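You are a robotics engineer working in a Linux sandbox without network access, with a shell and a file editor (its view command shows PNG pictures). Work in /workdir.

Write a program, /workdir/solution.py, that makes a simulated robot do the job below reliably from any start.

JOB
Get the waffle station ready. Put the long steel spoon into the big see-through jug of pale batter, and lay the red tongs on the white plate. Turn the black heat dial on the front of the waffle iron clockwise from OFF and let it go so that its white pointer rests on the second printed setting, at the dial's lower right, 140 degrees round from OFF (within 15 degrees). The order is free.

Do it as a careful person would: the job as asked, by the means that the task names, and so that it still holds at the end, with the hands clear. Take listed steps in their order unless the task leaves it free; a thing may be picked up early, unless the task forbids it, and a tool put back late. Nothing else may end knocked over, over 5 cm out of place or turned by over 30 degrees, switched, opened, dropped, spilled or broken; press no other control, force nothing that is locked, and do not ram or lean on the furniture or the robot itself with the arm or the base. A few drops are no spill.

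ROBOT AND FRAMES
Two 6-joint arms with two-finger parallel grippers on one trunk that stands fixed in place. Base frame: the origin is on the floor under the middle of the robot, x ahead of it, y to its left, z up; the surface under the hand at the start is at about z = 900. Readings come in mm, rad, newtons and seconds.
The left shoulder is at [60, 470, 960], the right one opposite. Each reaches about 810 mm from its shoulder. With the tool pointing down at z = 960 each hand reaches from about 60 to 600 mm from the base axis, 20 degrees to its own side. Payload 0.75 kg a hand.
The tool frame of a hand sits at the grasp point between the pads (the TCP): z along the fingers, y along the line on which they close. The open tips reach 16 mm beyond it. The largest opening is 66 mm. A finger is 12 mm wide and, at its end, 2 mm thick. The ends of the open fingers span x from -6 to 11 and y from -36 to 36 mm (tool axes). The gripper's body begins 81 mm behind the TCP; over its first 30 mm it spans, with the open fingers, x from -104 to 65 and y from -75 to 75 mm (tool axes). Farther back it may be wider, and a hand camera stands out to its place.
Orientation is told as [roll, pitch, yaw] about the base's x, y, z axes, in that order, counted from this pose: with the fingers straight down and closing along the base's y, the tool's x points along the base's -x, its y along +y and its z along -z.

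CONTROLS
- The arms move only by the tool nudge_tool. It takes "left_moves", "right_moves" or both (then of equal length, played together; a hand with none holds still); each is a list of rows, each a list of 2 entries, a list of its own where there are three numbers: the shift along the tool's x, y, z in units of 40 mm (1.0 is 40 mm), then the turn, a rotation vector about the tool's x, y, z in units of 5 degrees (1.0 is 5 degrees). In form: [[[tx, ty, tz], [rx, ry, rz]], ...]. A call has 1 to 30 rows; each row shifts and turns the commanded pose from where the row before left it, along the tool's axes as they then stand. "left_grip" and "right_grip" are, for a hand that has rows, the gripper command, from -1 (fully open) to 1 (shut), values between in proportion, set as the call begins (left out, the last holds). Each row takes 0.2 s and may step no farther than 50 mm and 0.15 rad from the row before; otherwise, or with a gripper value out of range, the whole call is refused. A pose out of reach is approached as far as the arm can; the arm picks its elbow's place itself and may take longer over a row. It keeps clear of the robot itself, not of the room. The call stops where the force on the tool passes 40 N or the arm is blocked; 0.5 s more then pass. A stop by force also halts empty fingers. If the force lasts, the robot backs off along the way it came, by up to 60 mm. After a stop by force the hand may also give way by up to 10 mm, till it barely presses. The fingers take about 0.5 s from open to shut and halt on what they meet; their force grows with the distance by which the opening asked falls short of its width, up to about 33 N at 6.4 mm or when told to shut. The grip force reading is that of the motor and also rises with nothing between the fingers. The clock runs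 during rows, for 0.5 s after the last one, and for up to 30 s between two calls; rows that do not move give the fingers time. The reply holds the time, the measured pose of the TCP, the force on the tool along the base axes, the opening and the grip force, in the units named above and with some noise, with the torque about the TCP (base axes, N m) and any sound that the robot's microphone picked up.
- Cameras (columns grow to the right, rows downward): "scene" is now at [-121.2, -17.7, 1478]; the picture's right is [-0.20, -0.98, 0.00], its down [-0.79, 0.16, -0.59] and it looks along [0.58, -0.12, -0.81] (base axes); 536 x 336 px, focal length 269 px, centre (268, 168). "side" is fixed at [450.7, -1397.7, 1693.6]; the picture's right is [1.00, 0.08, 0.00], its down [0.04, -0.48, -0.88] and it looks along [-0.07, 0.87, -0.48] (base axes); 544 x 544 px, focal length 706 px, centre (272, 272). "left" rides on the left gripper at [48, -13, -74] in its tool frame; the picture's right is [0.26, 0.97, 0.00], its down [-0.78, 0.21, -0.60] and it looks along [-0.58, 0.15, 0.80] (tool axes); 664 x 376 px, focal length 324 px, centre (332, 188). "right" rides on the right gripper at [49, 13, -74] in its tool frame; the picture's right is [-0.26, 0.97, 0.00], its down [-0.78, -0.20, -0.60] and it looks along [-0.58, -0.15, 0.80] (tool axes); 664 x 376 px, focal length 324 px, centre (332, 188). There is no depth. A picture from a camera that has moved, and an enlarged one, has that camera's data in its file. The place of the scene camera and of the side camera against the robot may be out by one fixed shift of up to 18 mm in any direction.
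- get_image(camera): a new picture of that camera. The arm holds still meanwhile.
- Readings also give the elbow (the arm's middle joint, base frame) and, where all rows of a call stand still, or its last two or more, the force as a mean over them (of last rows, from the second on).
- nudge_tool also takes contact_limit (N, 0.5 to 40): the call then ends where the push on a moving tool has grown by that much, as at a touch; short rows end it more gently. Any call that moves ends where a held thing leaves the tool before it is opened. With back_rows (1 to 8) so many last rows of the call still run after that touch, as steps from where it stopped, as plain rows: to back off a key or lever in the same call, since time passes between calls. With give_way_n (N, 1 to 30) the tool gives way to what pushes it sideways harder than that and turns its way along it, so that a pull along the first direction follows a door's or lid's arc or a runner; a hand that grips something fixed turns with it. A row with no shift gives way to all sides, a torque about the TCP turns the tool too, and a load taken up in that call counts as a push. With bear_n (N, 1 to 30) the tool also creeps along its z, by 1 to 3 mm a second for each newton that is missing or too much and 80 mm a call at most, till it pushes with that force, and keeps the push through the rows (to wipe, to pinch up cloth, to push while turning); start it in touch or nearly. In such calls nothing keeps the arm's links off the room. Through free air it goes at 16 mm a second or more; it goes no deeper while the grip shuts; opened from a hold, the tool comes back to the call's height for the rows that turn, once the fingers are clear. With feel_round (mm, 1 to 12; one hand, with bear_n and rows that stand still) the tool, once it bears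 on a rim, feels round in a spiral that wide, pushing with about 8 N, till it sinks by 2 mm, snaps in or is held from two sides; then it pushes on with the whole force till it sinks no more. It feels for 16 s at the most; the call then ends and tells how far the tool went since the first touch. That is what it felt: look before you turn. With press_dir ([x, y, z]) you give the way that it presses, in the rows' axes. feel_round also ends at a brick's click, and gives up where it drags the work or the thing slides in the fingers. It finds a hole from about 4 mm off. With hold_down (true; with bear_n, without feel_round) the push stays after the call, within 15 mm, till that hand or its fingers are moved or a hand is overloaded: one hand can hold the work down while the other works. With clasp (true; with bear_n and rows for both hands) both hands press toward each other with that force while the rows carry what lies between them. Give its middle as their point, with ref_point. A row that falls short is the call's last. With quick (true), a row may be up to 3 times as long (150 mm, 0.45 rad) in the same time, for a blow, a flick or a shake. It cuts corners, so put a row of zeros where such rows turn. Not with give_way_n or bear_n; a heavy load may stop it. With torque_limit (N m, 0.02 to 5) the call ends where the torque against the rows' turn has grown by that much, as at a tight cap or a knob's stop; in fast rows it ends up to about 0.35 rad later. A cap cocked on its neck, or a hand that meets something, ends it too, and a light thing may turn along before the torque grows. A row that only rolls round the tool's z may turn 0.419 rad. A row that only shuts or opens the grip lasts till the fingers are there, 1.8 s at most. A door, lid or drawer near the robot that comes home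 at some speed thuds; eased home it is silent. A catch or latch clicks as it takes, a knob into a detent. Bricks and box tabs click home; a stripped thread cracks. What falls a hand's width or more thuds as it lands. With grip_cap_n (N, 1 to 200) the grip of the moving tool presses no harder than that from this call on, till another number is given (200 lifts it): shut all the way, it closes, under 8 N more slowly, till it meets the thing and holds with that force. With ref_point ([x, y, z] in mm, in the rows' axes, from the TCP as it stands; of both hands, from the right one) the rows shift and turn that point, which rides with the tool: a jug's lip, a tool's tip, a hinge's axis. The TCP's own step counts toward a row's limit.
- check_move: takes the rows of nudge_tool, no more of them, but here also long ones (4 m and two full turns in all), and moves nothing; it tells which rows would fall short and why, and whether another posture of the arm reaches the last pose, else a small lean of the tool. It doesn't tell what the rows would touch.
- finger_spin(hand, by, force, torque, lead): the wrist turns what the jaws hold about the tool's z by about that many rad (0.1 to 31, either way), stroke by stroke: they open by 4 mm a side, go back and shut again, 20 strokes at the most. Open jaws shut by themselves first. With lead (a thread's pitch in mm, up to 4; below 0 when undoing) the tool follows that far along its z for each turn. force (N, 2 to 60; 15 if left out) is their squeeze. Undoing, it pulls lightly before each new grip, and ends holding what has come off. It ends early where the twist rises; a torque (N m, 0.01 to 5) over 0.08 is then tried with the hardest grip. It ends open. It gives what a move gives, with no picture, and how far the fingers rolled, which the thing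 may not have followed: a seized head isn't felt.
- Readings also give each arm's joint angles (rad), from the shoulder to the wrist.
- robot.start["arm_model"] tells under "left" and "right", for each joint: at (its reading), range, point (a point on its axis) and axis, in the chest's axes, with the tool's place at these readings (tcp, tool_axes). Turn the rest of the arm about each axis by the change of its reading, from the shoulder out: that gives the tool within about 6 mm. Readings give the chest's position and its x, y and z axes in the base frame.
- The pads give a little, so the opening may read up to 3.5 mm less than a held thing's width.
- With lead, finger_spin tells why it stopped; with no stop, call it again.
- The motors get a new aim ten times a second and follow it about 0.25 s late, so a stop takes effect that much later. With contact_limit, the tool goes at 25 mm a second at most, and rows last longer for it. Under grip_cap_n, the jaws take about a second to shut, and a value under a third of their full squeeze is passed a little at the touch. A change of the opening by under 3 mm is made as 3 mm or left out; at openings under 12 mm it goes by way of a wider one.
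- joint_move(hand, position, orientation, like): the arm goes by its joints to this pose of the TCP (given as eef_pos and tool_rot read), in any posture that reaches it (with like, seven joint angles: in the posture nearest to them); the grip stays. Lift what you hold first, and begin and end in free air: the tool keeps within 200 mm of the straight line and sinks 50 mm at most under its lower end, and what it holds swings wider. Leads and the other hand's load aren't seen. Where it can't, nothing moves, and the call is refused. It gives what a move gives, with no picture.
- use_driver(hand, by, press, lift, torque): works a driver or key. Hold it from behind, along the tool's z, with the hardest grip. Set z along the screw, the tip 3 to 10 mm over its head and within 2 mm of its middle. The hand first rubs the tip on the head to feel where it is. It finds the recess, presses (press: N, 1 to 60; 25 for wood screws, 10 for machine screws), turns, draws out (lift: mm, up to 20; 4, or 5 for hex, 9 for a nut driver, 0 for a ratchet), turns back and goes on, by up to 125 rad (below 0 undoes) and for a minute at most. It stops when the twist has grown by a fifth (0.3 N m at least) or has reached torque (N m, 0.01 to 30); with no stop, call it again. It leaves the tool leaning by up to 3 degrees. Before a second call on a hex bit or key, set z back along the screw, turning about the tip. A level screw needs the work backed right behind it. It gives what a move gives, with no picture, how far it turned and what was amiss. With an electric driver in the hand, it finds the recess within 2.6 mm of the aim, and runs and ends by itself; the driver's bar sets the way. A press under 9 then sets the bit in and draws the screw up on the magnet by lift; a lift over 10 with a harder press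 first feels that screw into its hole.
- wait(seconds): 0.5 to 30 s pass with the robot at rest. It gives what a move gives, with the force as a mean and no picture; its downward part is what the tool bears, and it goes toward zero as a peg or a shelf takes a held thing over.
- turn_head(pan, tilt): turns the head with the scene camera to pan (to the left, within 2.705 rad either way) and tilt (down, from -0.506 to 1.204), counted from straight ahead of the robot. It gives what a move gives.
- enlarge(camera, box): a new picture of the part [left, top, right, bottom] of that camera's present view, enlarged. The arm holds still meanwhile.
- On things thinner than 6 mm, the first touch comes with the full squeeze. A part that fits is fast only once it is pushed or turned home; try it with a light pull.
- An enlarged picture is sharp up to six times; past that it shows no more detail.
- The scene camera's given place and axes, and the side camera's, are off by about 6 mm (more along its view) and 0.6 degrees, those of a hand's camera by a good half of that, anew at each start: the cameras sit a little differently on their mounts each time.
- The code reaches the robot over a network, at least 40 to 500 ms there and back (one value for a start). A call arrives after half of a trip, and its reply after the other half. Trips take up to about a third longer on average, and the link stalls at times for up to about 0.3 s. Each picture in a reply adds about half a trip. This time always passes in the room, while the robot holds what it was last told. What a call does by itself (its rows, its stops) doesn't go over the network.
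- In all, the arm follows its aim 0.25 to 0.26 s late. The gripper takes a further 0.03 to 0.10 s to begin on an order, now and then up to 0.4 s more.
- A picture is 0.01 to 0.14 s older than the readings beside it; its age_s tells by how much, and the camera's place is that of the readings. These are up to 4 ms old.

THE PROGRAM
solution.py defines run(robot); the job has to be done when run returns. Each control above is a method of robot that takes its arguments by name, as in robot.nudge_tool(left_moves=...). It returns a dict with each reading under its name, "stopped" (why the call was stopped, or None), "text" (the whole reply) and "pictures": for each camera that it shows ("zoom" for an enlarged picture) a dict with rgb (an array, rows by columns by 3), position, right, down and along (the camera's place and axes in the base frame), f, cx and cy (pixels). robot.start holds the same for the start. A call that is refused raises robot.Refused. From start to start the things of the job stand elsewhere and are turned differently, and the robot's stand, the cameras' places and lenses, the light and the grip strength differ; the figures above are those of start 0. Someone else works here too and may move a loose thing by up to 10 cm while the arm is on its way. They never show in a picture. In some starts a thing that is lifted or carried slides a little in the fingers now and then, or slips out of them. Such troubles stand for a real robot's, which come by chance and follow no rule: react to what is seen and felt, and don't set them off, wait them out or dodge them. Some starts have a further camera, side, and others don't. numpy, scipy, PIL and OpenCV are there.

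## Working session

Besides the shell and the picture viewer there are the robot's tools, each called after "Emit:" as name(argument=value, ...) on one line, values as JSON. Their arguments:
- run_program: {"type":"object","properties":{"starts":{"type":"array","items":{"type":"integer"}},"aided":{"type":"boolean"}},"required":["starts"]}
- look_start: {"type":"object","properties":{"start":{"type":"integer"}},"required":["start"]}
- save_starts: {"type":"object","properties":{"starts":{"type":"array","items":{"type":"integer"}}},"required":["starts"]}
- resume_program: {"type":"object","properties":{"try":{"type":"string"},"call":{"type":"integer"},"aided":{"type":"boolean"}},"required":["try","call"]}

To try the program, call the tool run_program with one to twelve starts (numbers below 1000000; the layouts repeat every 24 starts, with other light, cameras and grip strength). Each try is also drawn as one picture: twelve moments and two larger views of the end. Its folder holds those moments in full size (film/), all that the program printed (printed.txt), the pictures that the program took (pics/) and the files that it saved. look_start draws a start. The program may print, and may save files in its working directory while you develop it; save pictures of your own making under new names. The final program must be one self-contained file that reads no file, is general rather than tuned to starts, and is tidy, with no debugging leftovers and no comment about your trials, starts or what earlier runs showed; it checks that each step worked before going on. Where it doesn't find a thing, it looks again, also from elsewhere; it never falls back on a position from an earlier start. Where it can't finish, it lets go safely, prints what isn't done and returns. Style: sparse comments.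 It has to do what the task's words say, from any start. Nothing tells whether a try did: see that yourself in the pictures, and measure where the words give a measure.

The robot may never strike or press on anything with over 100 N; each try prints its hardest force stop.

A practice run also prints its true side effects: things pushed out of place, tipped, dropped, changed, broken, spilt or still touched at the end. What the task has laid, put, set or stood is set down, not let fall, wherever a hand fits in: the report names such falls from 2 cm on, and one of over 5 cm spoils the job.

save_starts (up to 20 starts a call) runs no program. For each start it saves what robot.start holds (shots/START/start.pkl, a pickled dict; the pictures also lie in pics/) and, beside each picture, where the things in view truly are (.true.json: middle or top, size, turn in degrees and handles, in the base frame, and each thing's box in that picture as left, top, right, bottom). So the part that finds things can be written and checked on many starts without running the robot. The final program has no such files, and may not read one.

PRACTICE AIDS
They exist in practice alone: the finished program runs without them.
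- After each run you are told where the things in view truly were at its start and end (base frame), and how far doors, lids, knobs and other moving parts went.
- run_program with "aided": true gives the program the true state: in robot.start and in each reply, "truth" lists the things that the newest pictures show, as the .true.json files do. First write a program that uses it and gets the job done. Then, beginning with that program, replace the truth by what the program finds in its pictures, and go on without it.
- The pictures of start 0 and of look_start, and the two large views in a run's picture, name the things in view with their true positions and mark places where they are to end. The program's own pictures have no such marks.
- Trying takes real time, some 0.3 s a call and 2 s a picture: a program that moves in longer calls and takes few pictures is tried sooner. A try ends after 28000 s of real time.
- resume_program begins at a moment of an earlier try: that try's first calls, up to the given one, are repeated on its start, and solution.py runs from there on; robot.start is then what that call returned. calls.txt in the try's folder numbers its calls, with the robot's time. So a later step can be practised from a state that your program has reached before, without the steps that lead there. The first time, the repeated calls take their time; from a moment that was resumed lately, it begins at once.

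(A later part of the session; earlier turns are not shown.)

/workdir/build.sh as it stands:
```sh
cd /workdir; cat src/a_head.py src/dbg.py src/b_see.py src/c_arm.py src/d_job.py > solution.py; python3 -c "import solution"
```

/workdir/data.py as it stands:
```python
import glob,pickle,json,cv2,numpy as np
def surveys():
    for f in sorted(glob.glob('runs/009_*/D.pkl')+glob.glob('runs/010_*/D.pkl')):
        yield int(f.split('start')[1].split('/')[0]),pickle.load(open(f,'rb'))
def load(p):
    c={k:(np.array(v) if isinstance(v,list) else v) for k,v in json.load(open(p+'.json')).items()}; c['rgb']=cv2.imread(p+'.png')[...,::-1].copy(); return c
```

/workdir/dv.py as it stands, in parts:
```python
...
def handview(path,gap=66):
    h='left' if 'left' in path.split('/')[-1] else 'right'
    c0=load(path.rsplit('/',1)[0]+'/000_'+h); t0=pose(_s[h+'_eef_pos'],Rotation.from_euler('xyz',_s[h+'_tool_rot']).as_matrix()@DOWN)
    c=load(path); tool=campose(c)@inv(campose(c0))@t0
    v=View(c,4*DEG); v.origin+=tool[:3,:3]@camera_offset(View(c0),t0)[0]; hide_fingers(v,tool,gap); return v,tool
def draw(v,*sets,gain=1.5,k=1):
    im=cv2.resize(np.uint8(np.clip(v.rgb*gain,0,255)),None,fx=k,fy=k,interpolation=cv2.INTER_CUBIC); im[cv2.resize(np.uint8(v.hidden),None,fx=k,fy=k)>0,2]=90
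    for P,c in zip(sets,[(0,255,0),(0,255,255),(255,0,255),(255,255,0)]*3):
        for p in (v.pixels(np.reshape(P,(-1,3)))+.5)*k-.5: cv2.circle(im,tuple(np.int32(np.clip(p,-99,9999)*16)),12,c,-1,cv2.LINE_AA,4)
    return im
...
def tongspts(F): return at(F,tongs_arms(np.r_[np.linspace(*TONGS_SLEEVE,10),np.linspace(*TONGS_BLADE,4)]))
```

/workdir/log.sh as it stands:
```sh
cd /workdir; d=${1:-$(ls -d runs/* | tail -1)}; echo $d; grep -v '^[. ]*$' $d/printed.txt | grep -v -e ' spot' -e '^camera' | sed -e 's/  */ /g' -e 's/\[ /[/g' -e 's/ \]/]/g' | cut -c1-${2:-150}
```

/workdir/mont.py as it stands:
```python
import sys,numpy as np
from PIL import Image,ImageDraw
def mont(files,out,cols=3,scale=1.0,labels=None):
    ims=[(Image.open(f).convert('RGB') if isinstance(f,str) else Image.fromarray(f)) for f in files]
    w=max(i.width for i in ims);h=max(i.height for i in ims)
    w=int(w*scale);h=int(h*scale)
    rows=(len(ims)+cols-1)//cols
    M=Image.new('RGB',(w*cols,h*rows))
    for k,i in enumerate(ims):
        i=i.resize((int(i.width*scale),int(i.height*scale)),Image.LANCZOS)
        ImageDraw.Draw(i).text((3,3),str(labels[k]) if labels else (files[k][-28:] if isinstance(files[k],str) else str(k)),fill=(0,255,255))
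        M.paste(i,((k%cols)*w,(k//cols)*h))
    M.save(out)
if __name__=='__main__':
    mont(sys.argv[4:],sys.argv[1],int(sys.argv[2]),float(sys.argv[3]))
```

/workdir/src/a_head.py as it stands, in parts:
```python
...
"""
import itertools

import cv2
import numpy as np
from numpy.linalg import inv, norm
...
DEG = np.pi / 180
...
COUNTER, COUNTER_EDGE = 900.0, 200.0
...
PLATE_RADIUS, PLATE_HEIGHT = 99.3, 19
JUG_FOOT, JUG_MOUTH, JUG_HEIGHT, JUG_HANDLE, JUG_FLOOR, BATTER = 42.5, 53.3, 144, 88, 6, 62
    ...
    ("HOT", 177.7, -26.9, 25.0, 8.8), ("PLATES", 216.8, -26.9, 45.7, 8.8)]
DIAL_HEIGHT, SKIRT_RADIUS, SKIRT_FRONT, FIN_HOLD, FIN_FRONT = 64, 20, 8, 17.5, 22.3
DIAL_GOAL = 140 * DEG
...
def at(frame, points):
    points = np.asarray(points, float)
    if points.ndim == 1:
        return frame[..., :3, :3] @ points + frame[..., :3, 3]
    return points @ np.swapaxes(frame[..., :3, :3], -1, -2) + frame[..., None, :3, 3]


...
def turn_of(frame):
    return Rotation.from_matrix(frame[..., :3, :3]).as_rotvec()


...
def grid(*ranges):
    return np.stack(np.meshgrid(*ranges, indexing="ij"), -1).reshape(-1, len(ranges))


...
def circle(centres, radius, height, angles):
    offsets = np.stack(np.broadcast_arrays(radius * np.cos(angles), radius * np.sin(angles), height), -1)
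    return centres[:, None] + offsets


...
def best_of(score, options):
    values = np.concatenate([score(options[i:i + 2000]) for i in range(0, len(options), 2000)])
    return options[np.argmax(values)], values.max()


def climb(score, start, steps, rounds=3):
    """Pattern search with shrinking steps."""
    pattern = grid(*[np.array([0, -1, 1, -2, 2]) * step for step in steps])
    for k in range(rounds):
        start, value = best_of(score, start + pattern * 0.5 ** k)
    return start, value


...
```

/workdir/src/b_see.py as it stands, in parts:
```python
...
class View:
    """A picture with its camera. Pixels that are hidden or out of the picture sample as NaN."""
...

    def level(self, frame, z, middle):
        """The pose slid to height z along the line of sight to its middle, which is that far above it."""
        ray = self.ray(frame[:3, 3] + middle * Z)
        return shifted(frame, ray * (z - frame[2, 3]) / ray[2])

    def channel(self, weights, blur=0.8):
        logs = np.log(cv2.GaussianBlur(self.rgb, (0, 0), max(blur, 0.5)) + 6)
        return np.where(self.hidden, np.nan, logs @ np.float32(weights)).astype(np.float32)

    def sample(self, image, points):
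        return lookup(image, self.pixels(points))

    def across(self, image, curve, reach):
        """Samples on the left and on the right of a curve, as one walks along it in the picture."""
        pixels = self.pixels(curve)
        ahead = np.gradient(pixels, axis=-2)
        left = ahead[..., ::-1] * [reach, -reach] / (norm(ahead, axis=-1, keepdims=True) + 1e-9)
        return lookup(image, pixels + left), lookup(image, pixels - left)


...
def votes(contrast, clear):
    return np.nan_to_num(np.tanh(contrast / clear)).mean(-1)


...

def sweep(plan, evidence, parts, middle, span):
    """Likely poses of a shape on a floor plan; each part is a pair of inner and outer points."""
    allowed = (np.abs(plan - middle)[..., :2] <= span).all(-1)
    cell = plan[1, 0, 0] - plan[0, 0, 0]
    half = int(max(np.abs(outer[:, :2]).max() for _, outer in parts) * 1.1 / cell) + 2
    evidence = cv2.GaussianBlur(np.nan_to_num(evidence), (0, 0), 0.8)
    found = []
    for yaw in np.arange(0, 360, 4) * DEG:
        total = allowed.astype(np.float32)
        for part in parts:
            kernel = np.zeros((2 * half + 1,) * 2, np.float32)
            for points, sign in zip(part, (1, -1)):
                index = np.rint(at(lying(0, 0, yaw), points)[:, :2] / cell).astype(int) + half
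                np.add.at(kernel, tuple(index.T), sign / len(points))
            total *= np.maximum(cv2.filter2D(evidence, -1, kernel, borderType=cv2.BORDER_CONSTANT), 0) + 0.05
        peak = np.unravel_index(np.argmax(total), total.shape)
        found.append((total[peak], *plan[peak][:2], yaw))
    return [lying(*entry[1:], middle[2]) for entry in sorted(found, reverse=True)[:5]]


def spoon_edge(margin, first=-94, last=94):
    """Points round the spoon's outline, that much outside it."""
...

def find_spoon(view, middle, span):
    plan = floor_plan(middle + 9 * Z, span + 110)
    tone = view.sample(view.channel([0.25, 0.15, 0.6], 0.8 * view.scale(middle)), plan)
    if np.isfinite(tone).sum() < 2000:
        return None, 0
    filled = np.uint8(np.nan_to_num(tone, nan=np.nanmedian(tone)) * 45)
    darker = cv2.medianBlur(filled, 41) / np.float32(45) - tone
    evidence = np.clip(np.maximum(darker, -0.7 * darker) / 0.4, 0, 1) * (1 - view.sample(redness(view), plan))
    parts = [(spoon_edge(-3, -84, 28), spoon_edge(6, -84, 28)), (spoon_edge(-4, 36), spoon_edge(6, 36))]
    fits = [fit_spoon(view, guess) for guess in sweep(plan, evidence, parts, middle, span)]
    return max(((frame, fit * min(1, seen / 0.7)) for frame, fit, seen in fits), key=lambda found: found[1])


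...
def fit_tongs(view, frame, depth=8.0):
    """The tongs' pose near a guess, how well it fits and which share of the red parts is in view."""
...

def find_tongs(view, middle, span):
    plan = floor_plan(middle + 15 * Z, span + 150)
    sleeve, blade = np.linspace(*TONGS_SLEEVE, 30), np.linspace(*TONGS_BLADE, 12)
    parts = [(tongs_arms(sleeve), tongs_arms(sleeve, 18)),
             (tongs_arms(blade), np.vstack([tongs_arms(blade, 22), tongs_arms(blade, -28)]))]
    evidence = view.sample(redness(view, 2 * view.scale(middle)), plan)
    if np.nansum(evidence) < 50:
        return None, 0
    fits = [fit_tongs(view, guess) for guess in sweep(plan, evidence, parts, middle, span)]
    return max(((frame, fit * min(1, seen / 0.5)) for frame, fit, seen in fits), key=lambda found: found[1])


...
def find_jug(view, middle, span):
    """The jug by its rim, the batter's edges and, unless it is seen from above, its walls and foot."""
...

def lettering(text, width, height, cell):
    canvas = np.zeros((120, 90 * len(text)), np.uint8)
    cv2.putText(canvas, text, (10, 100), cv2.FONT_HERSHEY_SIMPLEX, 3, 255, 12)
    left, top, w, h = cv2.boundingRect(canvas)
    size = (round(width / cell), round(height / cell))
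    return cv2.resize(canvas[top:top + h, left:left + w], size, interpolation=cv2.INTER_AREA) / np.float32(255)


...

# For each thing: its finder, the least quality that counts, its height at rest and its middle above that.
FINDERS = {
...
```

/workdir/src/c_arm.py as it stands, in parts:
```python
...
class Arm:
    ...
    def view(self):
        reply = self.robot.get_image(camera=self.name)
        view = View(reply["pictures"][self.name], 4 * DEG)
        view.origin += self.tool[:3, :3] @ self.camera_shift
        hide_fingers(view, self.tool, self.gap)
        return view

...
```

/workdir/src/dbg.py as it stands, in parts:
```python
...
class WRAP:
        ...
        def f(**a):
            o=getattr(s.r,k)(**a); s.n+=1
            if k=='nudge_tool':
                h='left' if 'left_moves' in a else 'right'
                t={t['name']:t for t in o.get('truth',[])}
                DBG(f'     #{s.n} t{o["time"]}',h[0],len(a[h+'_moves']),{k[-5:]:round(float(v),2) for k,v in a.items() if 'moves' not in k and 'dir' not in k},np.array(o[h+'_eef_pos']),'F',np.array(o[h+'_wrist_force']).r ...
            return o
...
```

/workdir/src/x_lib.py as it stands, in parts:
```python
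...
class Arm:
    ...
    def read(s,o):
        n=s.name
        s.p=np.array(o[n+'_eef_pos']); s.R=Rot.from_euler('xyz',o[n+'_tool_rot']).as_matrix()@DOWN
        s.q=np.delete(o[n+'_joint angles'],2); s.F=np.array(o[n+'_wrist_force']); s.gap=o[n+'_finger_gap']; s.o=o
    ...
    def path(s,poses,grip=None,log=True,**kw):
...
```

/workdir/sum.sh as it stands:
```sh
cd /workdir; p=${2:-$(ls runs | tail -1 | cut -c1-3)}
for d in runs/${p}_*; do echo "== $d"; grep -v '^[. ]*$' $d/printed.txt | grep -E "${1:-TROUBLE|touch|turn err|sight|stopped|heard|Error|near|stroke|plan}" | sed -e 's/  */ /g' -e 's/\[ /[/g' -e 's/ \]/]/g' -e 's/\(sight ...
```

View /workdir/v/a.png

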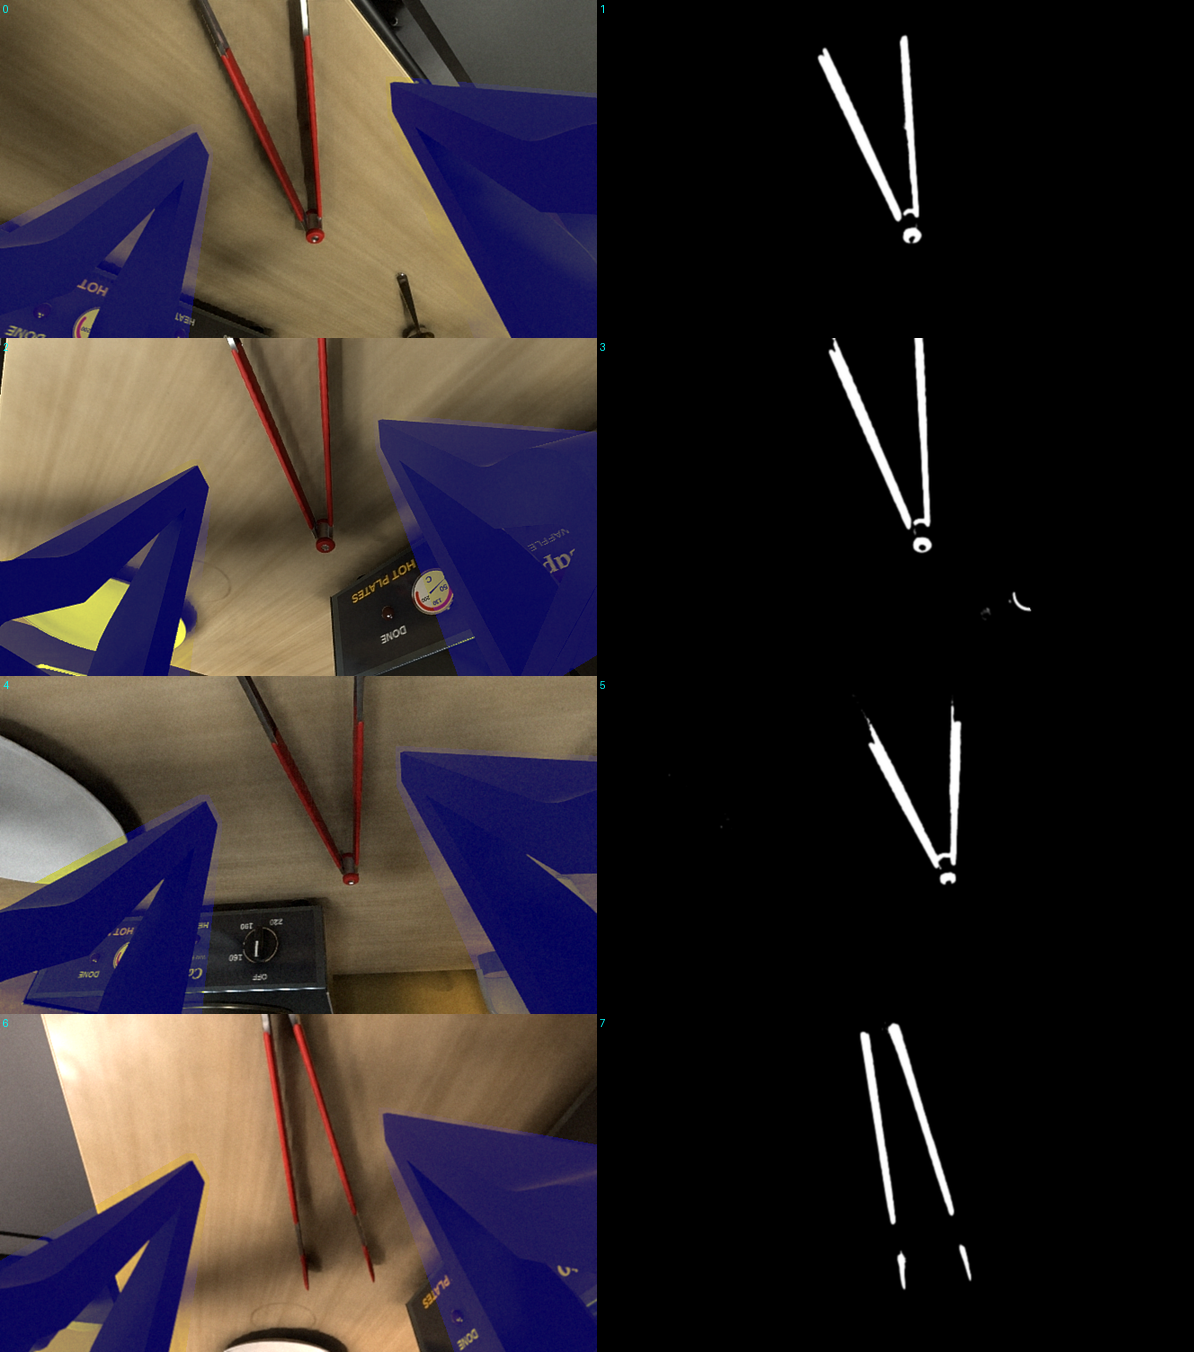

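```bash
cd /workdir && for s in 1 14 17 0; do grep -m2 -E 'spot tongs|sight tongs' runs/017_start$s/printed.txt; done; cat > t15.py <<'E'
from dv import *
import re
S.QUIET=True
ims=[]
for p in ['017_start1/pics/019_right','017_start14/pics/018_right','017_start17/pics/021_right','017_start0/pics/018_right']:
    v,t=handview('runs/'+p)
    l=[l for l in open('runs/'+p.split('/')[0]+'/printed.txt') if 'spot tongs' in l][0]
    m=np.array(re.findall(r'\[([^\]]*)\]',l)[0].split(),float)
    F,q=find_tongs(v,m,60); print(q,F[:3,3],turn_of(F)/DEG,fit_tongs(v,F)[1:])
    ims.append(draw(v,tongspts(F),gain=1.3))
mont(ims,'v/a.png',2,1)
E
python3 t15.py
```

```text
 spot tongs [ 287.7 -126.3  900. ] 0.98 [ 299.8 -129.9  882.9][  -0.    -0.  -123.1]
 sight tongs 0.50 [ 291.6 -150.8  902.8][ 0.  0. 40.] [  3.6 -24.6   2.8]
 spot tongs [ 401.4 -151.5  900. ] 0.98 [ 405.9 -152.8  894.8][  0.    0.  141.6]
 sight tongs 0.58 [ 356.6 -124.3  914.6][  0.    0.  -26.8] [-44.7  27.2  14.6]
 spot tongs [327.8  22.5 900. ] 0.94 [334.9  22.9 890.4][  -0.   -0. -172.]
 sight tongs 0.58 [300.8  18.4 913.4][ 0.   0.  22.4] [-26.8  -4.1  13.4]
 spot tongs [ 401.5 -144.8  900. ] 0.98 [ 418.7 -149.5  880.6][  0.    0.  -65.6]
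 sight tongs 0.94 [ 398.6 -151.3  896.7][  0.    0.  -67.4] [-2.9 -6.7 -3.3]
0.5 [ 290.7 -150.3  904.7] [ 0.   0.  40.3] (np.float64(0.5), np.float64(0.6666666666666666))
0.625 [ 356.7 -123.3  917.4] [  0.    0.  -25.6] (np.float64(0.75), np.float64(0.4166666666666667))
0.5 [299.5  18.8 915.9] [ 0.   0.  23.1] (np.float64(0.5416666666666666), np.float64(0.5))
0.9375 [ 398.6 -151.5  896.7] [  0.    0.  -67.4] (np.float64(0.9375), np.float64(1.0))
```

View /workdir/v/a.png

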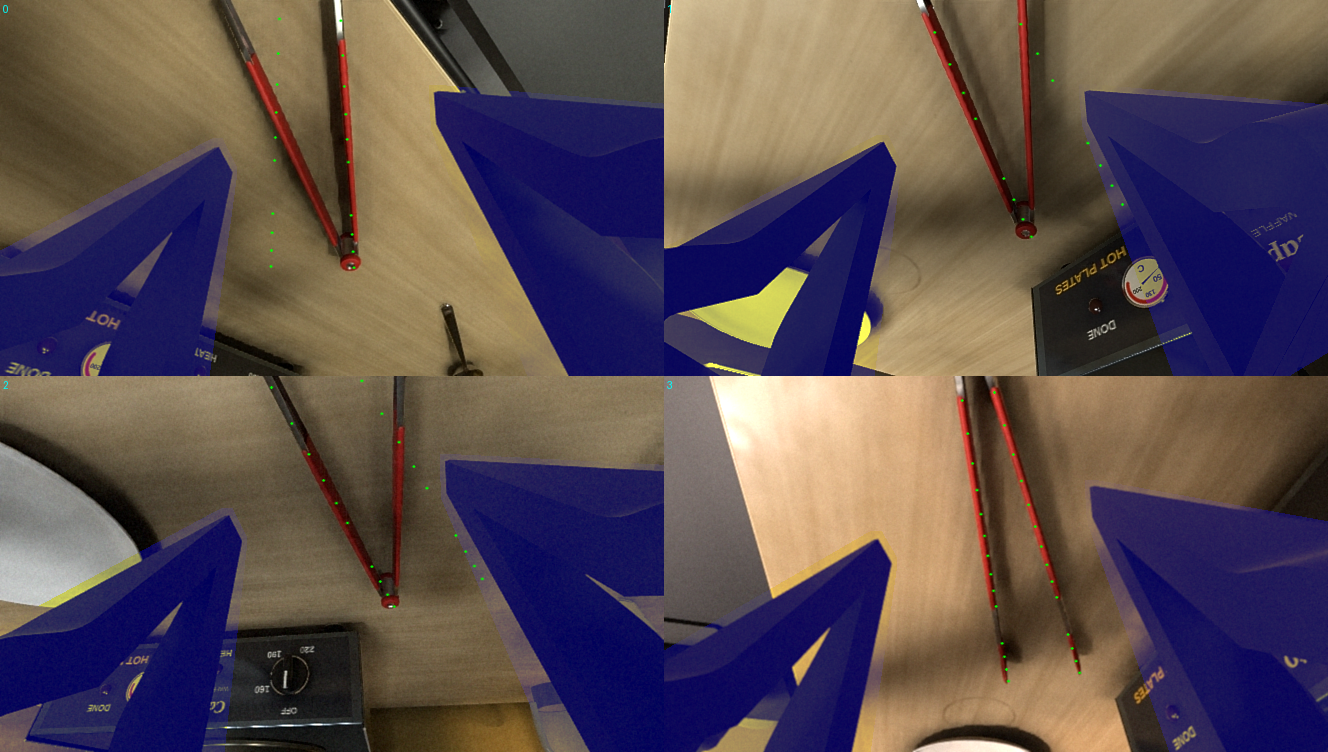

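```bash
cd /workdir && bash sum.sh 'sight (spoon|tongs|plate|jug)|touch|plan' 017 | cut -c1-1500;  bash sum.sh 'sight (spoon|tongs|plate|jug)|touch|plan' 016 | cut -c1-1500; bash log.sh runs/017_start1 200 | grep -A32 stroke | head -60
```

```text
== runs/017_start0
 plan tongs right 0 0.96 1.00; sight tongs 0.94 [-2.9 -6.7 -3.3]; touch [1.1 -3.4 -0.7]; sight plate 0.47 [-0. 1. -5.]; plan tongs right 2 0.48 0.48; sight tongs 0.60 [22.1 -7.6 5.6]; touch [1. -1.4 -9.8]; sight plate 0.82 [5. 0. 2.7]; touch [3.9 1.1 7.9]; plan spoon left 1 0.90 0.91; sight jug 0.50 [0.8 2. 10.8]; sight spoon 0.88 [1. -7.4 5.9]; touch [1.4 0.1 -2.5]; touch [1.9 -3.9 -14.9];
== runs/017_start1
 plan tongs right 1 0.96 1.00; sight tongs 0.50 [3.6 -24.6 2.8]; plan tongs right 1 0.96 1.00; sight tongs 0.47 [10.7 -18.1 -3.7]; plan tongs right 1 0.96 1.00; sight tongs 0.50 [3.2 -26.8 5.6];
== runs/017_start14
 plan tongs right 1 0.96 1.00; sight tongs 0.58 [-44.7 27.2 14.6]; plan tongs right 1 0.96 1.00; sight tongs 0.55 [-41.7 26.1 11.6]; plan tongs right 1 0.96 1.00; sight tongs 0.54 [-46.7 29.1 17.4]; plan spoon left 3 -0.27 -0.27; plan spoon left 6 0.83 0.83; sight spoon 0.92 [-18. 10. 3.6]; touch [-0.1 -0.3 -1.6]; touch [-0.2 -2.3 -4.9]; plan spoon left 1 0.93 0.99; sight jug 0.63 [-20.7 8.5 5.7]; sight spoon 0.83 [-19.3 8.5 0.7]; touch [1.5 -0.9 1.4]; touch [3.5 -0.5 -10.2];
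== runs/017_start17
 plan tongs right 3 0.82 0.90; sight tongs 0.58 [-26.8 -4.1 13.4]; plan tongs right 3 0.82 0.90; sight tongs 0.38 [-8.9 -1.1 4.1]; plan tongs right 3 0.82 0.90; sight tongs 0.42 [-28.6 -2.9 18.3]; plan spoon left 1 0.91 0.99; sight jug 0.53 [13.2 -11.5 3.6]; sight spoon 0.85 [10.6 -5.5 0.6]; touch [0.6 -0.8 -0.6]; touch [5.1 -4.9 -7.];
== runs/017_start2
 plan tongs right 7 -0.21 -0.21; plan tongs left 4 0.88 0.90; sight tongs 0.98 [-4.3 3.8 4.3]; touch [1.1 -0.5 -1.7]; touch [-2.1 -3.1 -2.5]; plan tongs right 1 0.96 1.00; sight tongs 0.89 [1.3 17.6 -8.6]; touch [1.3 2.4 6.9]; sight plate 0.98 [-7.8 4.3 1.7]; touch [0.8 -0.8 -1.6]; plan spoon left 1 0.94 0.99; sight jug 0.77 [4. 20.3 7.]; sight spoon 0.89 [-6.2 13.6 -3.]; touch [2.1 -2.3 0.3]; touch [5.4 0.7 -5.3];
== runs/017_start5
 plan tongs right 0 0.96 1.00; sight tongs 0.96 [31.4 -10.1 12.7]; touch [2. -0.2 -18.2]; sight plate 0.81 [24.4 -30.9 5.2]; touch [4.5 0.8 -5.8]; plan spoon left 3 0.42 0.42; sight jug 0.72 [12.1 -10.9 4.8]; sight spoon 0.94 [19.7 -12.1 -16.2]; touch [0.7 -0.3 18.2]; plan spoon left 3 0.42 0.42; sight jug 0.73 [12.6 -9.9 3.8]; sight spoon 0.90 [19.4 -12.2 -18.1]; touch [-2.6 -0.9 20.2]; plan spoon left 3 0.41 0.41; sight jug 0.74 [12.8 -9.9 3.9]; sight spoon 0.91 [20.5 -12. -20.]; touch [-0.4 -1. 22.2];
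== runs/016_start13
 plan tongs right 0 0.94 1.00; sight tongs 0.83 [-10. -7.2 13.2]; touch [2.1 0.6 -17.7]; sight plate 0.79 [8.1 -5.2 1.3]; touch [0.7 0.7 -3.4]; touch [-1.7 -3.4 0.1]; plan spoon left 1 0.93 0.99; sight jug 0.66 [5.3 -5.9 5.4]; sight spoon 0.90 [20.1 -11.6 3.4]; touch [1.6 -2.1 2.2]; touch [1.2 -1.5 -8.5];
 stroke 0.16 left -25 29 [0. 140.]
 travel left 55.28 [[393.0, 159.0, 1114.0], [456.0, 80.0, 1008.0]]
 #39 t66.4 l 21 {} [451. 83. 1006.9] F [-10. 12. -1.] gap 66.00 0.00 0.00
 sight dial 0.73 [544.2 47. 955.5][-3.2 3.9 3.] [4.3 -2.2 -8.5]
 #41 t68.8 l 4 {} [494.7 58.5 979.1] F [-3. 2. 4.] gap 66.00 0.00 0.00
 reach err [2.9 -3.3 2.7] [-0. -0.5 -0.6]
 sight dial 0.82 [550.9 55.4 957.4][-2.9 3.8 4.1] [11. 6.2 -6.6]
 #43 t71.0 l 2 {'_grip': 0.33} [495.4 57.9 979.1] F [-2. 4. 4.] gap 21.60 0.10 0.00
 #44 t72.0 l 1 {} [510.8 65.4 966.6] F [-12. 13. 2.] gap 21.60 0.10 0.00
 reach err [-1.5 1.8 -9.6] [-0.1 0.8 0.5]
 #45 t73.2 l 2 {} [513.3 65.1 971.2] F [-2. 5. -6.] gap 21.60 0.00 0.00
 reach err [1. 1.5 -5.] [-0.4 0.6 -0.3]
 #46 t74.2 l 1 {} [512.4 62.9 972.7] F [5. -3. -6.] gap 21.60 0.10 0.00
 reach err [0.1 -0.7 -3.5] [-0.3 0.3 0.2]
 #47 t76.0 l 5 {} [522.6 55.8 967.] F [-18. 18. 4.] gap 21.60 0.10 -0.00
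 reach err [-3.8 -1.7 0.1] [0.3 0.1 0.1]
 #48 t77.0 l 1 {} [522.8 54.2 966.4] F [-22. 18. 4.] gap 21.60 0.10 -0.00
 reach err [-3.6 -3.3 -0.5] [0.5 0.3 0.1]
 #49 t78.0 l 1 {} [523.2 54. 966.2] F [-23. 17. 6.] gap 21.60 0.10 -0.00
 reach err [-3.2 -3.5 -0.7] [0.3 0.1 -0.3]
 #50 t79.0 l 1 {} [523.5 53.4 966.2] F [-19. 6. 7.] gap 21.60 0.50 0.10
 reach err [-2.9 -4.1 -0.7] [0.3 -0. -0.4]
 #51 t81.8 l 6 {'cap_n': 12.0, '_grip': 1.0} [525.4 57.4 965.7] F [-26. 14. 8.] gap 12.00 12.00 0.20
 #52 t84.7 l 22 {} [523.7 53.9 968.4] F [0. -0. 2.] gap 13.30 13.10 stopped in row 11 (left hand): the force on the tool passed its limit 59.50 stops so far: 1, the hardest at 48 N
TROUBLE the left arm was stopped: stopped in row 11 (left hand): the force on the tool passed its limit at 48 N (the readings are from after the stop); the commanded pose is now the measured one
 travel left 0.00 [[429.0, 161.0, 1147.0], [240.0, 560.0, 1170.0]]
 #53 t87.0 l 26 {} [501. 90.9 1041.] F [-1. 2. -1.] gap 0.00 16.10 stopped in row 3 (left hand): the held thing left the tool; the comman 62.40 stops so far: 1, the hardest at 48 N
Traceback (most recent call last):
 File "solution.py", line 1030, in run
```

```bash
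cd /workdir && cat > t15.py <<'E'
from dv import *
import re
S.QUIET=True
ims=[]
for d in ['017_start5','017_start0']:
    fs=sorted(f[:-4] for f in glob.glob(f'runs/{d}/pics/*_left.png'))[-2:]
    for p in fs:
        v,t=handview(p); ims.append(draw(v,gain=1.3))
for p in ['runs/017_start0/pics/032_right','runs/017_start1/pics/051_left']:
    v,t=handview(p,12 if 'right' in p else 66); ims.append(draw(v,gain=1.3))
mont(ims,'v/a.png',2,0.9)
E
python3 t15.py
```

```text
(no output)
```

View /workdir/v/a.png

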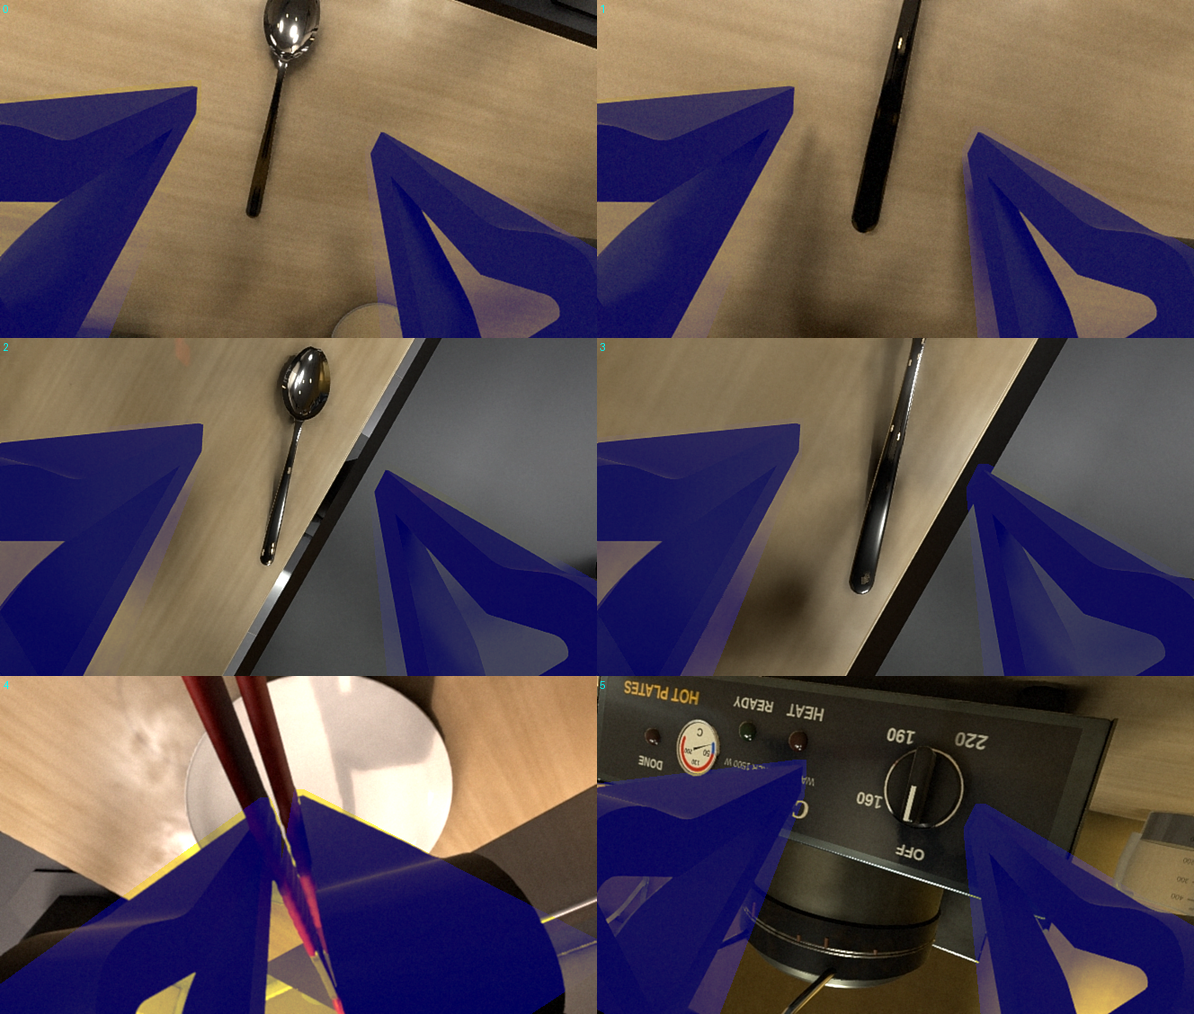

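```bash
cd /workdir && cat > t16.py <<'E'
from dv import *
S.QUIET=True
ims=[]
for d in ['016_start13','017_start0','017_start2','017_start14','017_start17']:
    for k in ('held','down','end'):
        try: a=pickle.load(open(f'runs/{d}/{k}0.pkl','rb'))
        except Exception as e: print(e); ims.append(np.zeros((10,10,3),np.uint8)); continue
        v=View(a[0])
        jug=a[2] if k!='end' else a[1]
        F,q=find_jug(v,jug[:3,3],120); print(d,k,v.rgb.shape,round(q,2),(v.level(F,900,100)-jug)[:3,3])
        ims.append(draw(v,*([at(a[1],spoon_edge(0))[::4]] if k!='end' else []),gain=1.6))
mont(ims,'v/a.png',3,0.75)
E
python3 t16.py
```

```text
016_start13 held (336, 536, 3) 0.75 [ 0.1 -0.2  0. ]
016_start13 down (336, 536, 3) 0.65 [ 0.2 -0.6  0. ]
016_start13 end (336, 536, 3) 0.78 [-0. -0.  0.]
017_start0 held (336, 536, 3) 0.48 [-1.2  0.4  0. ]
017_start0 down (336, 536, 3) 0.68 [0.4 0.4 0. ]
017_start0 end (336, 536, 3) 0.83 [-0.1 -0.1  0. ]
017_start2 held (336, 536, 3) 0.38 [0.  0.4 0. ]
017_start2 down (336, 536, 3) 0.69 [-0.3 -0.4  0. ]
017_start2 end (336, 536, 3) 0.8 [-0.1  0.2  0. ]
017_start14 held (336, 536, 3) 0.4 [-0.2  0.1  0. ]
017_start14 down (336, 536, 3) 0.6 [-1.  -2.1  0. ]
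017_start14 end (336, 536, 3) 0.76 [0. 0. 0.]
017_start17 held (336, 536, 3) 0.46 [-0.8  0.2  0. ]
017_start17 down (336, 536, 3) 0.54 [-1.5 -0.3  0. ]
017_start17 end (336, 536, 3) 0.8 [-0.1 -0.1  0. ]
```

View /workdir/v/a.png

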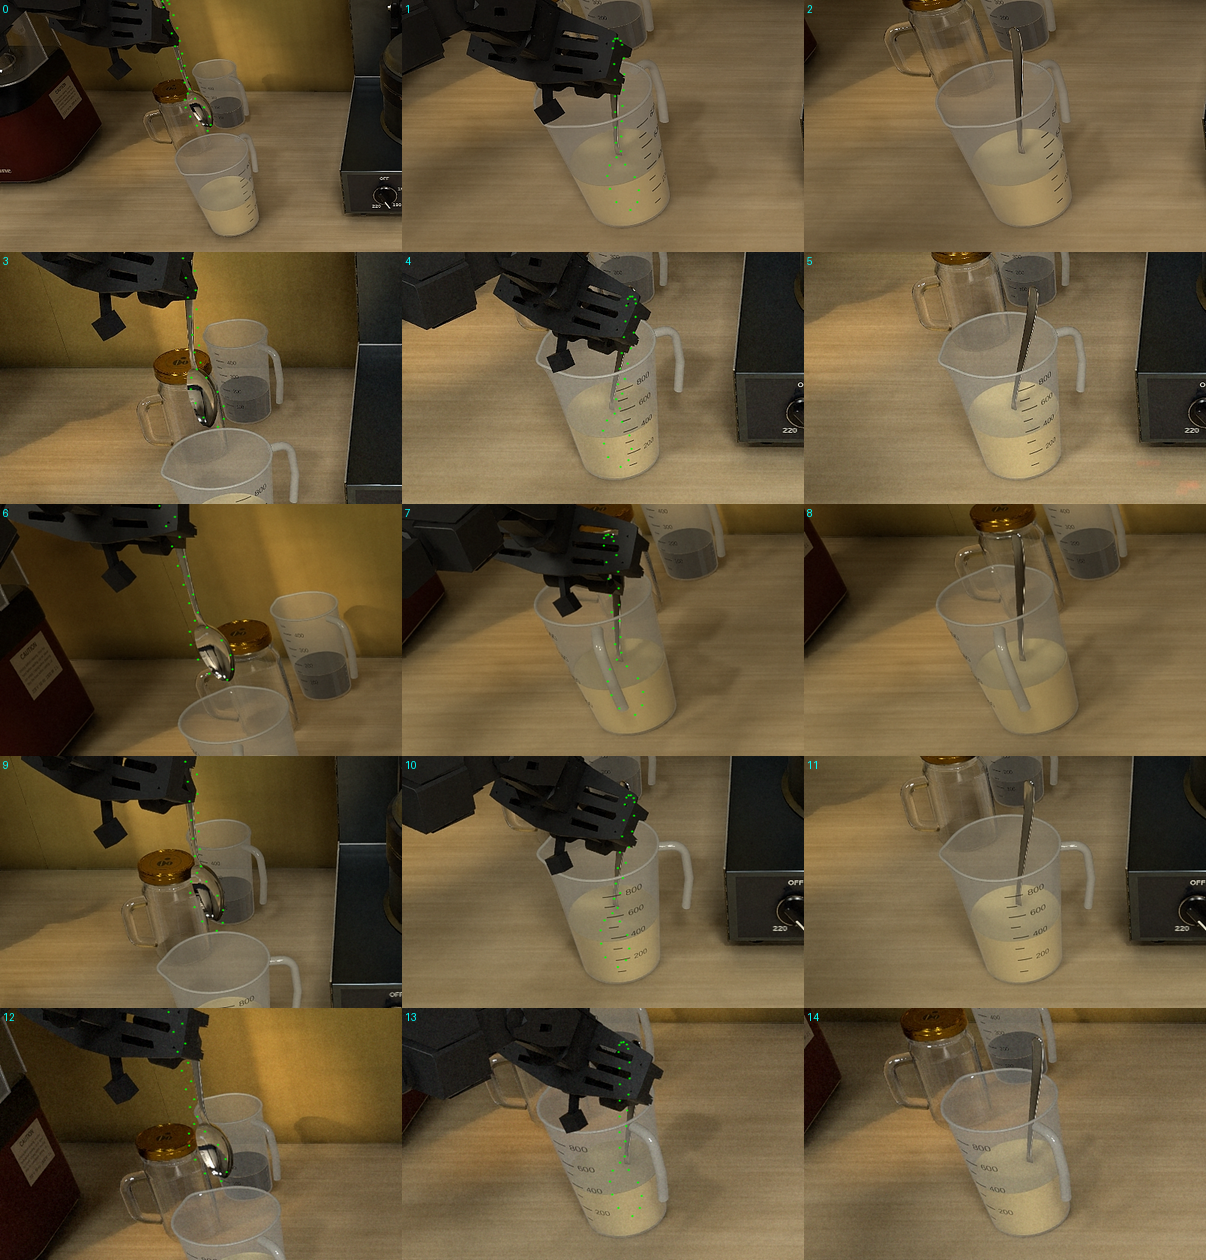

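```bash
cd /workdir && bash log.sh runs/017_start17 130 | grep -A26 stroke | grep -v travel | tail -62; grep -h pointer runs/017_start17/printed.txt
```

```text
 #45 t82.3 l 2 {} [507.5 -59.7 964.8] F [-14. 27. -2.] gap 22.10 0.10 0.00
 reach err [0.5 -0.6 -13.2] [-0.4 0.2 0.7]
 #46 t83.5 l 2 {} [506.8 -59.9 971.7] F [-2. 4. -8.] gap 22.10 0.00 0.00
 reach err [-0.2 -0.8 -6.3] [-0.1 0.5 0.8]
 #47 t84.5 l 1 {} [507.3 -58.5 979.5] F [14. -29. -0.] gap 22.10 0.00 0.00
 reach err [0.3 0.6 1.5] [-0.1 0.1 -0.6]
TROUBLE the left arm does not reach there
 #48 t91.1 l 28 {} [234.7 557.9 1172.] F [2. -0. -8.] gap 22.10 0.10 0.00
 #49 t92.5 l 2 {'_grip': -1.0} [234.3 558.2 1172.6] F [2. 0. -7.] gap 66.00 0.10 0.00
pointer -0.38 [1.5 0.1] 1.08
 stroke -0.15 left -5 24 [-0.4 140.]
 #55 t103.1 l 26 {} [452.6 -50.1 990.1] F [-12. 27. -5.] gap 66.00 0.10 0.00
 sight dial 0.55 [546.4 -58.3 958.5][-3.2 0.4 3.4] [25.8 3.9 -5.5]
 #57 t105.5 l 4 {} [486.1 -58.2 968.6] F [-8. 16. 2.] gap 66.00 0.00 0.00
 reach err [-2.4 -0.8 -4.9] [-0. 0.6 0.2]
 sight dial 0.55 [548.1 -58.3 959.6][-3.7 1.3 3.3] [27.4 3.9 -4.4]
 #59 t107.7 l 2 {'_grip': 0.33} [486.5 -58.6 967.] F [-12. 24. 0.] gap 22.10 0.00 0.00
 #60 t109.0 l 2 {} [506.3 -57.4 974.2] F [-15. 26. -1.] gap 22.10 0.20 0.00
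 reach err [0.7 0.2 -0.8] [-0.1 -0.3 0.2]
 #61 t110.7 l 3 {} [520.9 -60.4 965.1] F [-8. 11. 2.] gap 22.10 0.10 -0.00
 reach err [-1. -1.9 -2.3] [0.1 -0. 0.1]
 #62 t112.0 l 3 {} [520.8 -60.4 963.9] F [-4. 1. -5.] gap 22.10 0.00 0.00
 reach err [-1.1 -1.9 -3.5] [0.1 0.4 0.]
 #63 t113.0 l 1 {} [520.9 -60.5 964.] F [15. -33. -2.] gap 22.30 0.10 0.00
 reach err [-1. -2. -3.4] [0.2 0.4 0.]
 #64 t113.9 l 1 {} [520.8 -59.4 964.5] F [16. -35. -3.] gap 21.90 0.20 0.10
 reach err [-1.1 -0.9 -2.9] [0.1 0.2 0.3]
 #65 t115.6 l 6 {'cap_n': 12.0, '_grip': 1.0} [520.5 -60.8 965.6] F [-4. 8. -0.] gap 8.70 20.60 stopped in row 1 (left hand): the 
 #66 t121.2 l 22 {} [518.3 -63.1 962.] F [7. -18. 5.] gap 10.40 10.60 136.20 stops so far: 1, the hardest at 40 N
 turn err [-1.4 -2.2 -0.9] [-0.3 0.7 0.4]
 #67 t122.4 l 2 {'_grip': 0.44} [517.2 -63.4 956.4] F [0. -5. 2.] gap 18.40 1.00 147.50 stops so far: 1, the hardest at 40 N
 #68 t124.4 l 6 {} [466.4 -60. 959.7] F [13. -28. -3.] gap 18.40 0.10 147.90 stops so far: 1, the hardest at 40 N
 reach err [3.5 0.3 -22.1] [1.2 -0.4 1.]
 #69 t131.4 l 30 {} [255.1 555.3 1166.9] F [2. -1. -8.] gap 18.40 0.10 147.90 stops so far: 1, the hardest at 40 N
 #70 t132.6 l 2 {} [231. 558.4 1174.3] F [3. 0. -6.] gap 18.40 0.10 147.90 stops so far: 1, the hardest at 40 N
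--
 stroke 0.39 right 15 24 [328.5 320.]
 #77 t144.4 r 24 {} [426.4 -85.4 996.5] F [-8. -13. 0.] gap 66.00 0.10 147.90 stops so far: 1, the hardest at 40 N
 sight dial 0.55 [536.7 -74.7 950.9][1.7 2.5 -0.3] [16.1 -12.4 -13.1]
 #79 t146.7 r 4 {} [481.2 -81. 974.8] F [-0. 2. 5.] gap 66.00 0.00 147.90 stops so far: 1, the hardest at 40 N
 reach err [-0.1 5.9 6.7] [0.1 -0.8 0.6]
 #80 t147.7 r 1 {} [481.5 -85.9 967.8] F [1. 3. 3.] gap 66.00 0.10 147.90 stops so far: 1, the hardest at 40 N
 reach err [0.2 1. -0.3] [-0.1 -0.5 -0.1]
 sight dial 0.45 [540.6 -80.5 955.][1.3 3.4 -1.6] [20. -18.2 -9.]
 #82 t149.9 r 2 {'_grip': 0.33} [481.1 -86.3 966.1] F [1. 2. 3.] gap 21.80 0.10 147.90 stops so far: 1, the hardest at 40 N
 #83 t150.8 r 1 {} [496.5 -86.2 965.7] F [-10. -11. 2.] gap 21.80 0.00 147.90 stops so far: 1, the hardest at 40 N
 reach err [-2.4 -1.4 -5.8] [-0.4 0.4 -0.8]
 #84 t151.8 r 1 {} [499.4 -85. 970.9] F [-9. -11. 2.] gap 21.80 0.10 147.90 stops so far: 1, the hardest at 40 N
 reach err [0.5 -0.2 -0.6] [0.2 0.1 0.3]
 #85 t153.2 r 3 {} [511.9 -81.5 963.7] F [-21. -17. 5.] gap 21.90 0.90 142.80 stops so far: 1, the hardest at 40 N
 reach err [-2.6 -0.7 0.4] [0.2 0.2 0.4]
 #86 t154.3 r 1 {} [512.3 -78.3 964.2] F [-26. -18. 8.] gap 21.90 0.70 128.50 stops so far: 1, the hardest at 40 N
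 reach err [-2.2 2.5 0.9] [-0.1 -0.2 -0.]
 #87 t155.3 r 1 {} [512.5 -78.1 964.1] F [-29. -22. 6.] gap 22.10 1.40 128.10 stops so far: 1, the hardest at 40 N
 reach err [-2. 2.7 0.8] [-0.2 0. -0.2]
 #88 t156.3 r 1 {} [512.8 -78. 964.5] F [-27. -9. 10.] gap 21.90 0.90 128.80 stops so far: 1, the hardest at 40 N
 reach err [-1.7 2.8 1.2] [-0.1 -0.1 0.7]
 #89 t157.4 r 6 {'cap_n': 12.0, '_grip': 1.0} [513.4 -79.9 965.7] F [-6. -3. 4.] gap 16.50 3.10 stopped in row 1 (right hand): the
 #90 t159.6 r 7 {} [512.1 -79. 964.1] F [-2. 2. 3.] gap 19.20 0.10 128.00 stops so far: 2, the hardest at 46 N
 turn err [-2.2 1.5 1.] [-0.3 -0.3 0.7]
 #91 t160.8 r 2 {'_grip': 0.18} [510.5 -76.6 963.1] F [-3. 4. 2.] gap 27.00 0.00 127.70 stops so far: 2, the hardest at 46 N
 #92 t163.0 r 7 {} [464.1 -92.4 1000.3] F [11. 12. -4.] gap 27.20 0.10 128.40 stops so far: 2, the hardest at 46 N
pointer 0.00 [1.5 0. ] 1.09
pointer -0.38 [1.6 0.1] 1.08
pointer -0.38 [1.5 0. ] 1.08
pointer 0.00 [1.6 0. ] 1.08
pointer -0.38 [1.5 0.1] 1.08
pointer 148.50 [0.3 0.8] 1.07
pointer 127.50 [0.3 0.6] 1.02
pointer 127.50 [0.4 0.6] 1.04
```

```bash
cd /workdir && grep -h '^camera' runs/01[67]*/printed.txt | awk '{printf "%s ", $NF}'; echo; cp -r src src_old && python3 - <<'E'
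import re
def sub(f,a,b,n=1):
    s=open(f).read(); assert s.count(a)>=1,(f,a); open(f,'w').write(s.replace(a,b) if n==0 else s.replace(a,b,n))
A,B,C='src/a_head.py','src/b_see.py','src/c_arm.py'
sub(A,"import itertools\n","import itertools\nfrom collections import Counter, namedtuple\nfrom contextlib import suppress\n")
sub(A,"64, 20, 8, 17.5, 22.3","64, 20, 8, 19, 22.3")
sub(B,'''    def level(self, frame, z, middle):
        """The pose slid to height z along the line of sight to its middle, which is that far above it."""
        ray = self.ray(frame[:3, 3] + middle * Z)''','''    def level(self, frame, z, point):
        """The pose slid to height z along the line of sight to one of its points."""
        ray = self.ray(at(frame, point))''')
sub(B,"def sweep(plan, evidence, parts, middle, span):","def sweep(plan, evidence, parts, middle, span, heading):")
sub(B,"    for yaw in np.arange(0, 360, 4) * DEG:","    for yaw in np.arange(0, 360, 4) * DEG if heading is None else heading + np.arange(-12, 13, 3) * DEG:")
sub(B,"def find_spoon(view, middle, span):","def find_spoon(view, middle, span, heading=None):")
sub(B,"def find_tongs(view, middle, span):","def find_tongs(view, middle, span, heading=None):")
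sub(B,"sweep(plan, evidence, parts, middle, span)]","sweep(plan, evidence, parts, middle, span, heading)]",0)
sub(B,'''def lettering(''','''def shaft_in_jug(view, jug):
    """How clearly a dark shaft runs from the batter up past the rim."""
    scale = view.scale(jug[:3, 3])
    image = view.channel([0.3, 0.4, 0.3], scale)
    share = np.linspace(0.1, 1.15, 16)[:, None]

    def score(params):
        low = np.c_[params[:, :2], np.full(len(params), BATTER)][:, None]
        high = circle(np.zeros((1, 3)), JUG_MOUTH - 4, JUG_HEIGHT, params[:, 2:])
        shaft = at(jug, low + share * (high - low))
        return votes(np.minimum(*view.across(image, shaft, 8 * scale)) - view.sample(image, shaft), 0.3)

    places = np.arange(-30, 31, 4.0)
    params, _ = best_of(score, grid(places, places, np.arange(0, 360, 4) * DEG))
    return climb(score, params, [1, 1, DEG])[1]


def lettering(''')
s=open(B).read(); i=s.index('# For each thing: its finder')
open(B,'w').write(s[:i]+'''# The finder, the least quality that counts from afar and from a hand, the height at rest, the middle, the size.
Kind = namedtuple("Kind", "find least least_near height middle radius")
KINDS = {
    "dial": Kind(find_dial, 0.35, 0.26, COUNTER + DIAL_HEIGHT, -100 * Y, 190),
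    "plate": Kind(find_plate, 0.7, 0.4, COUNTER, PLATE_HEIGHT * Z, 200),
    "jug": Kind(find_jug, 0.4, 0.3, COUNTER, 100 * Z, 200),
    "tongs": Kind(find_tongs, 0.78, 0.6, COUNTER, 15 * Z, 240),
    "spoon": Kind(find_spoon, 0.72, 0.55, COUNTER, 9 * Z, 190)}


''')
E
cat > /tmp/t.py <<'E'
import sys; sys.path.insert(0,'/workdir')
exec(open('src/a_head.py').read()+open('src/dbg.py').read()+open('src/b_see.py').read())
from data import *
for f in sorted(glob.glob('runs/01[67]*/end0.pkl')):
    a=pickle.load(open(f,'rb')); print(f,round(shaft_in_jug(View(a[0]),a[1]),2))
n,D=next(surveys()); print(D.keys())
E
python3 /tmp/t.py; cat t10.py
```

```text
0.96 0.94 0.97 0.87 0.96 0.94 0.96 0.90 0.97 0.87 0.96 0.92 0.96 0.95 
runs/016_start13/end0.pkl 0.87
runs/017_start0/end0.pkl 0.85
runs/017_start14/end0.pkl 0.83
runs/017_start17/end0.pkl 0.73
runs/017_start2/end0.pkl 0.92
runs/017_start5/end0.pkl 0.23
dict_keys(['truth', 'scene', 'tiles', 'spoon', 'tongs', 'side plate', 'batter jug', 'panel', 'dial', 'back'])
import time,sys
for f in ['a_head','dbg','b_see']: exec(open(f'src/{f}.py').read())
from data import *
what=sys.argv[1]; QUIET=True
for i,D in surveys():
    T=D['truth']; t0=time.time(); s=f'{i}'
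    name={'plate':'side plate','jug':'batter jug','dial':'waffle heat dial'}.get(what,what); fn,_,z,mid=FINDERS[what]
    t=T[name]; F=pose(t['pivot']) if what=='dial' else lying(*t['centre'][:2],t['yaw']*DEG)
    if what=='jug': F=F@pose([-16,0,0])
    if what=='tongs': F=F@pose([0,-16,0])
    if what in('jug','plate'): F=pose(F[:3,3])
    def show(v,m,sp):
        r=fn(v,np.array(m,float),sp)
        if r[0] is None: return ' | -'
        e=inv(F)@v.level(r[0],z,mid)
        return f' | {r[1]:.2f}'+(f' ({e[0,3]:.0f} {e[1,3]:.0f} {turn_of(e)[2]/DEG:.0f} z{r[0][2,3]-z:.0f})' if norm(e[:3,3])<50 else ' X')
    for c,y in zip(D['tiles'],(380,0,-380)): s+=show(View(c),[450,y,z],230)
    s+=show(View(D['panel' if what=='dial' else name]),F[:3,3],50)
    print(s,round(time.time()-t0,1))
```

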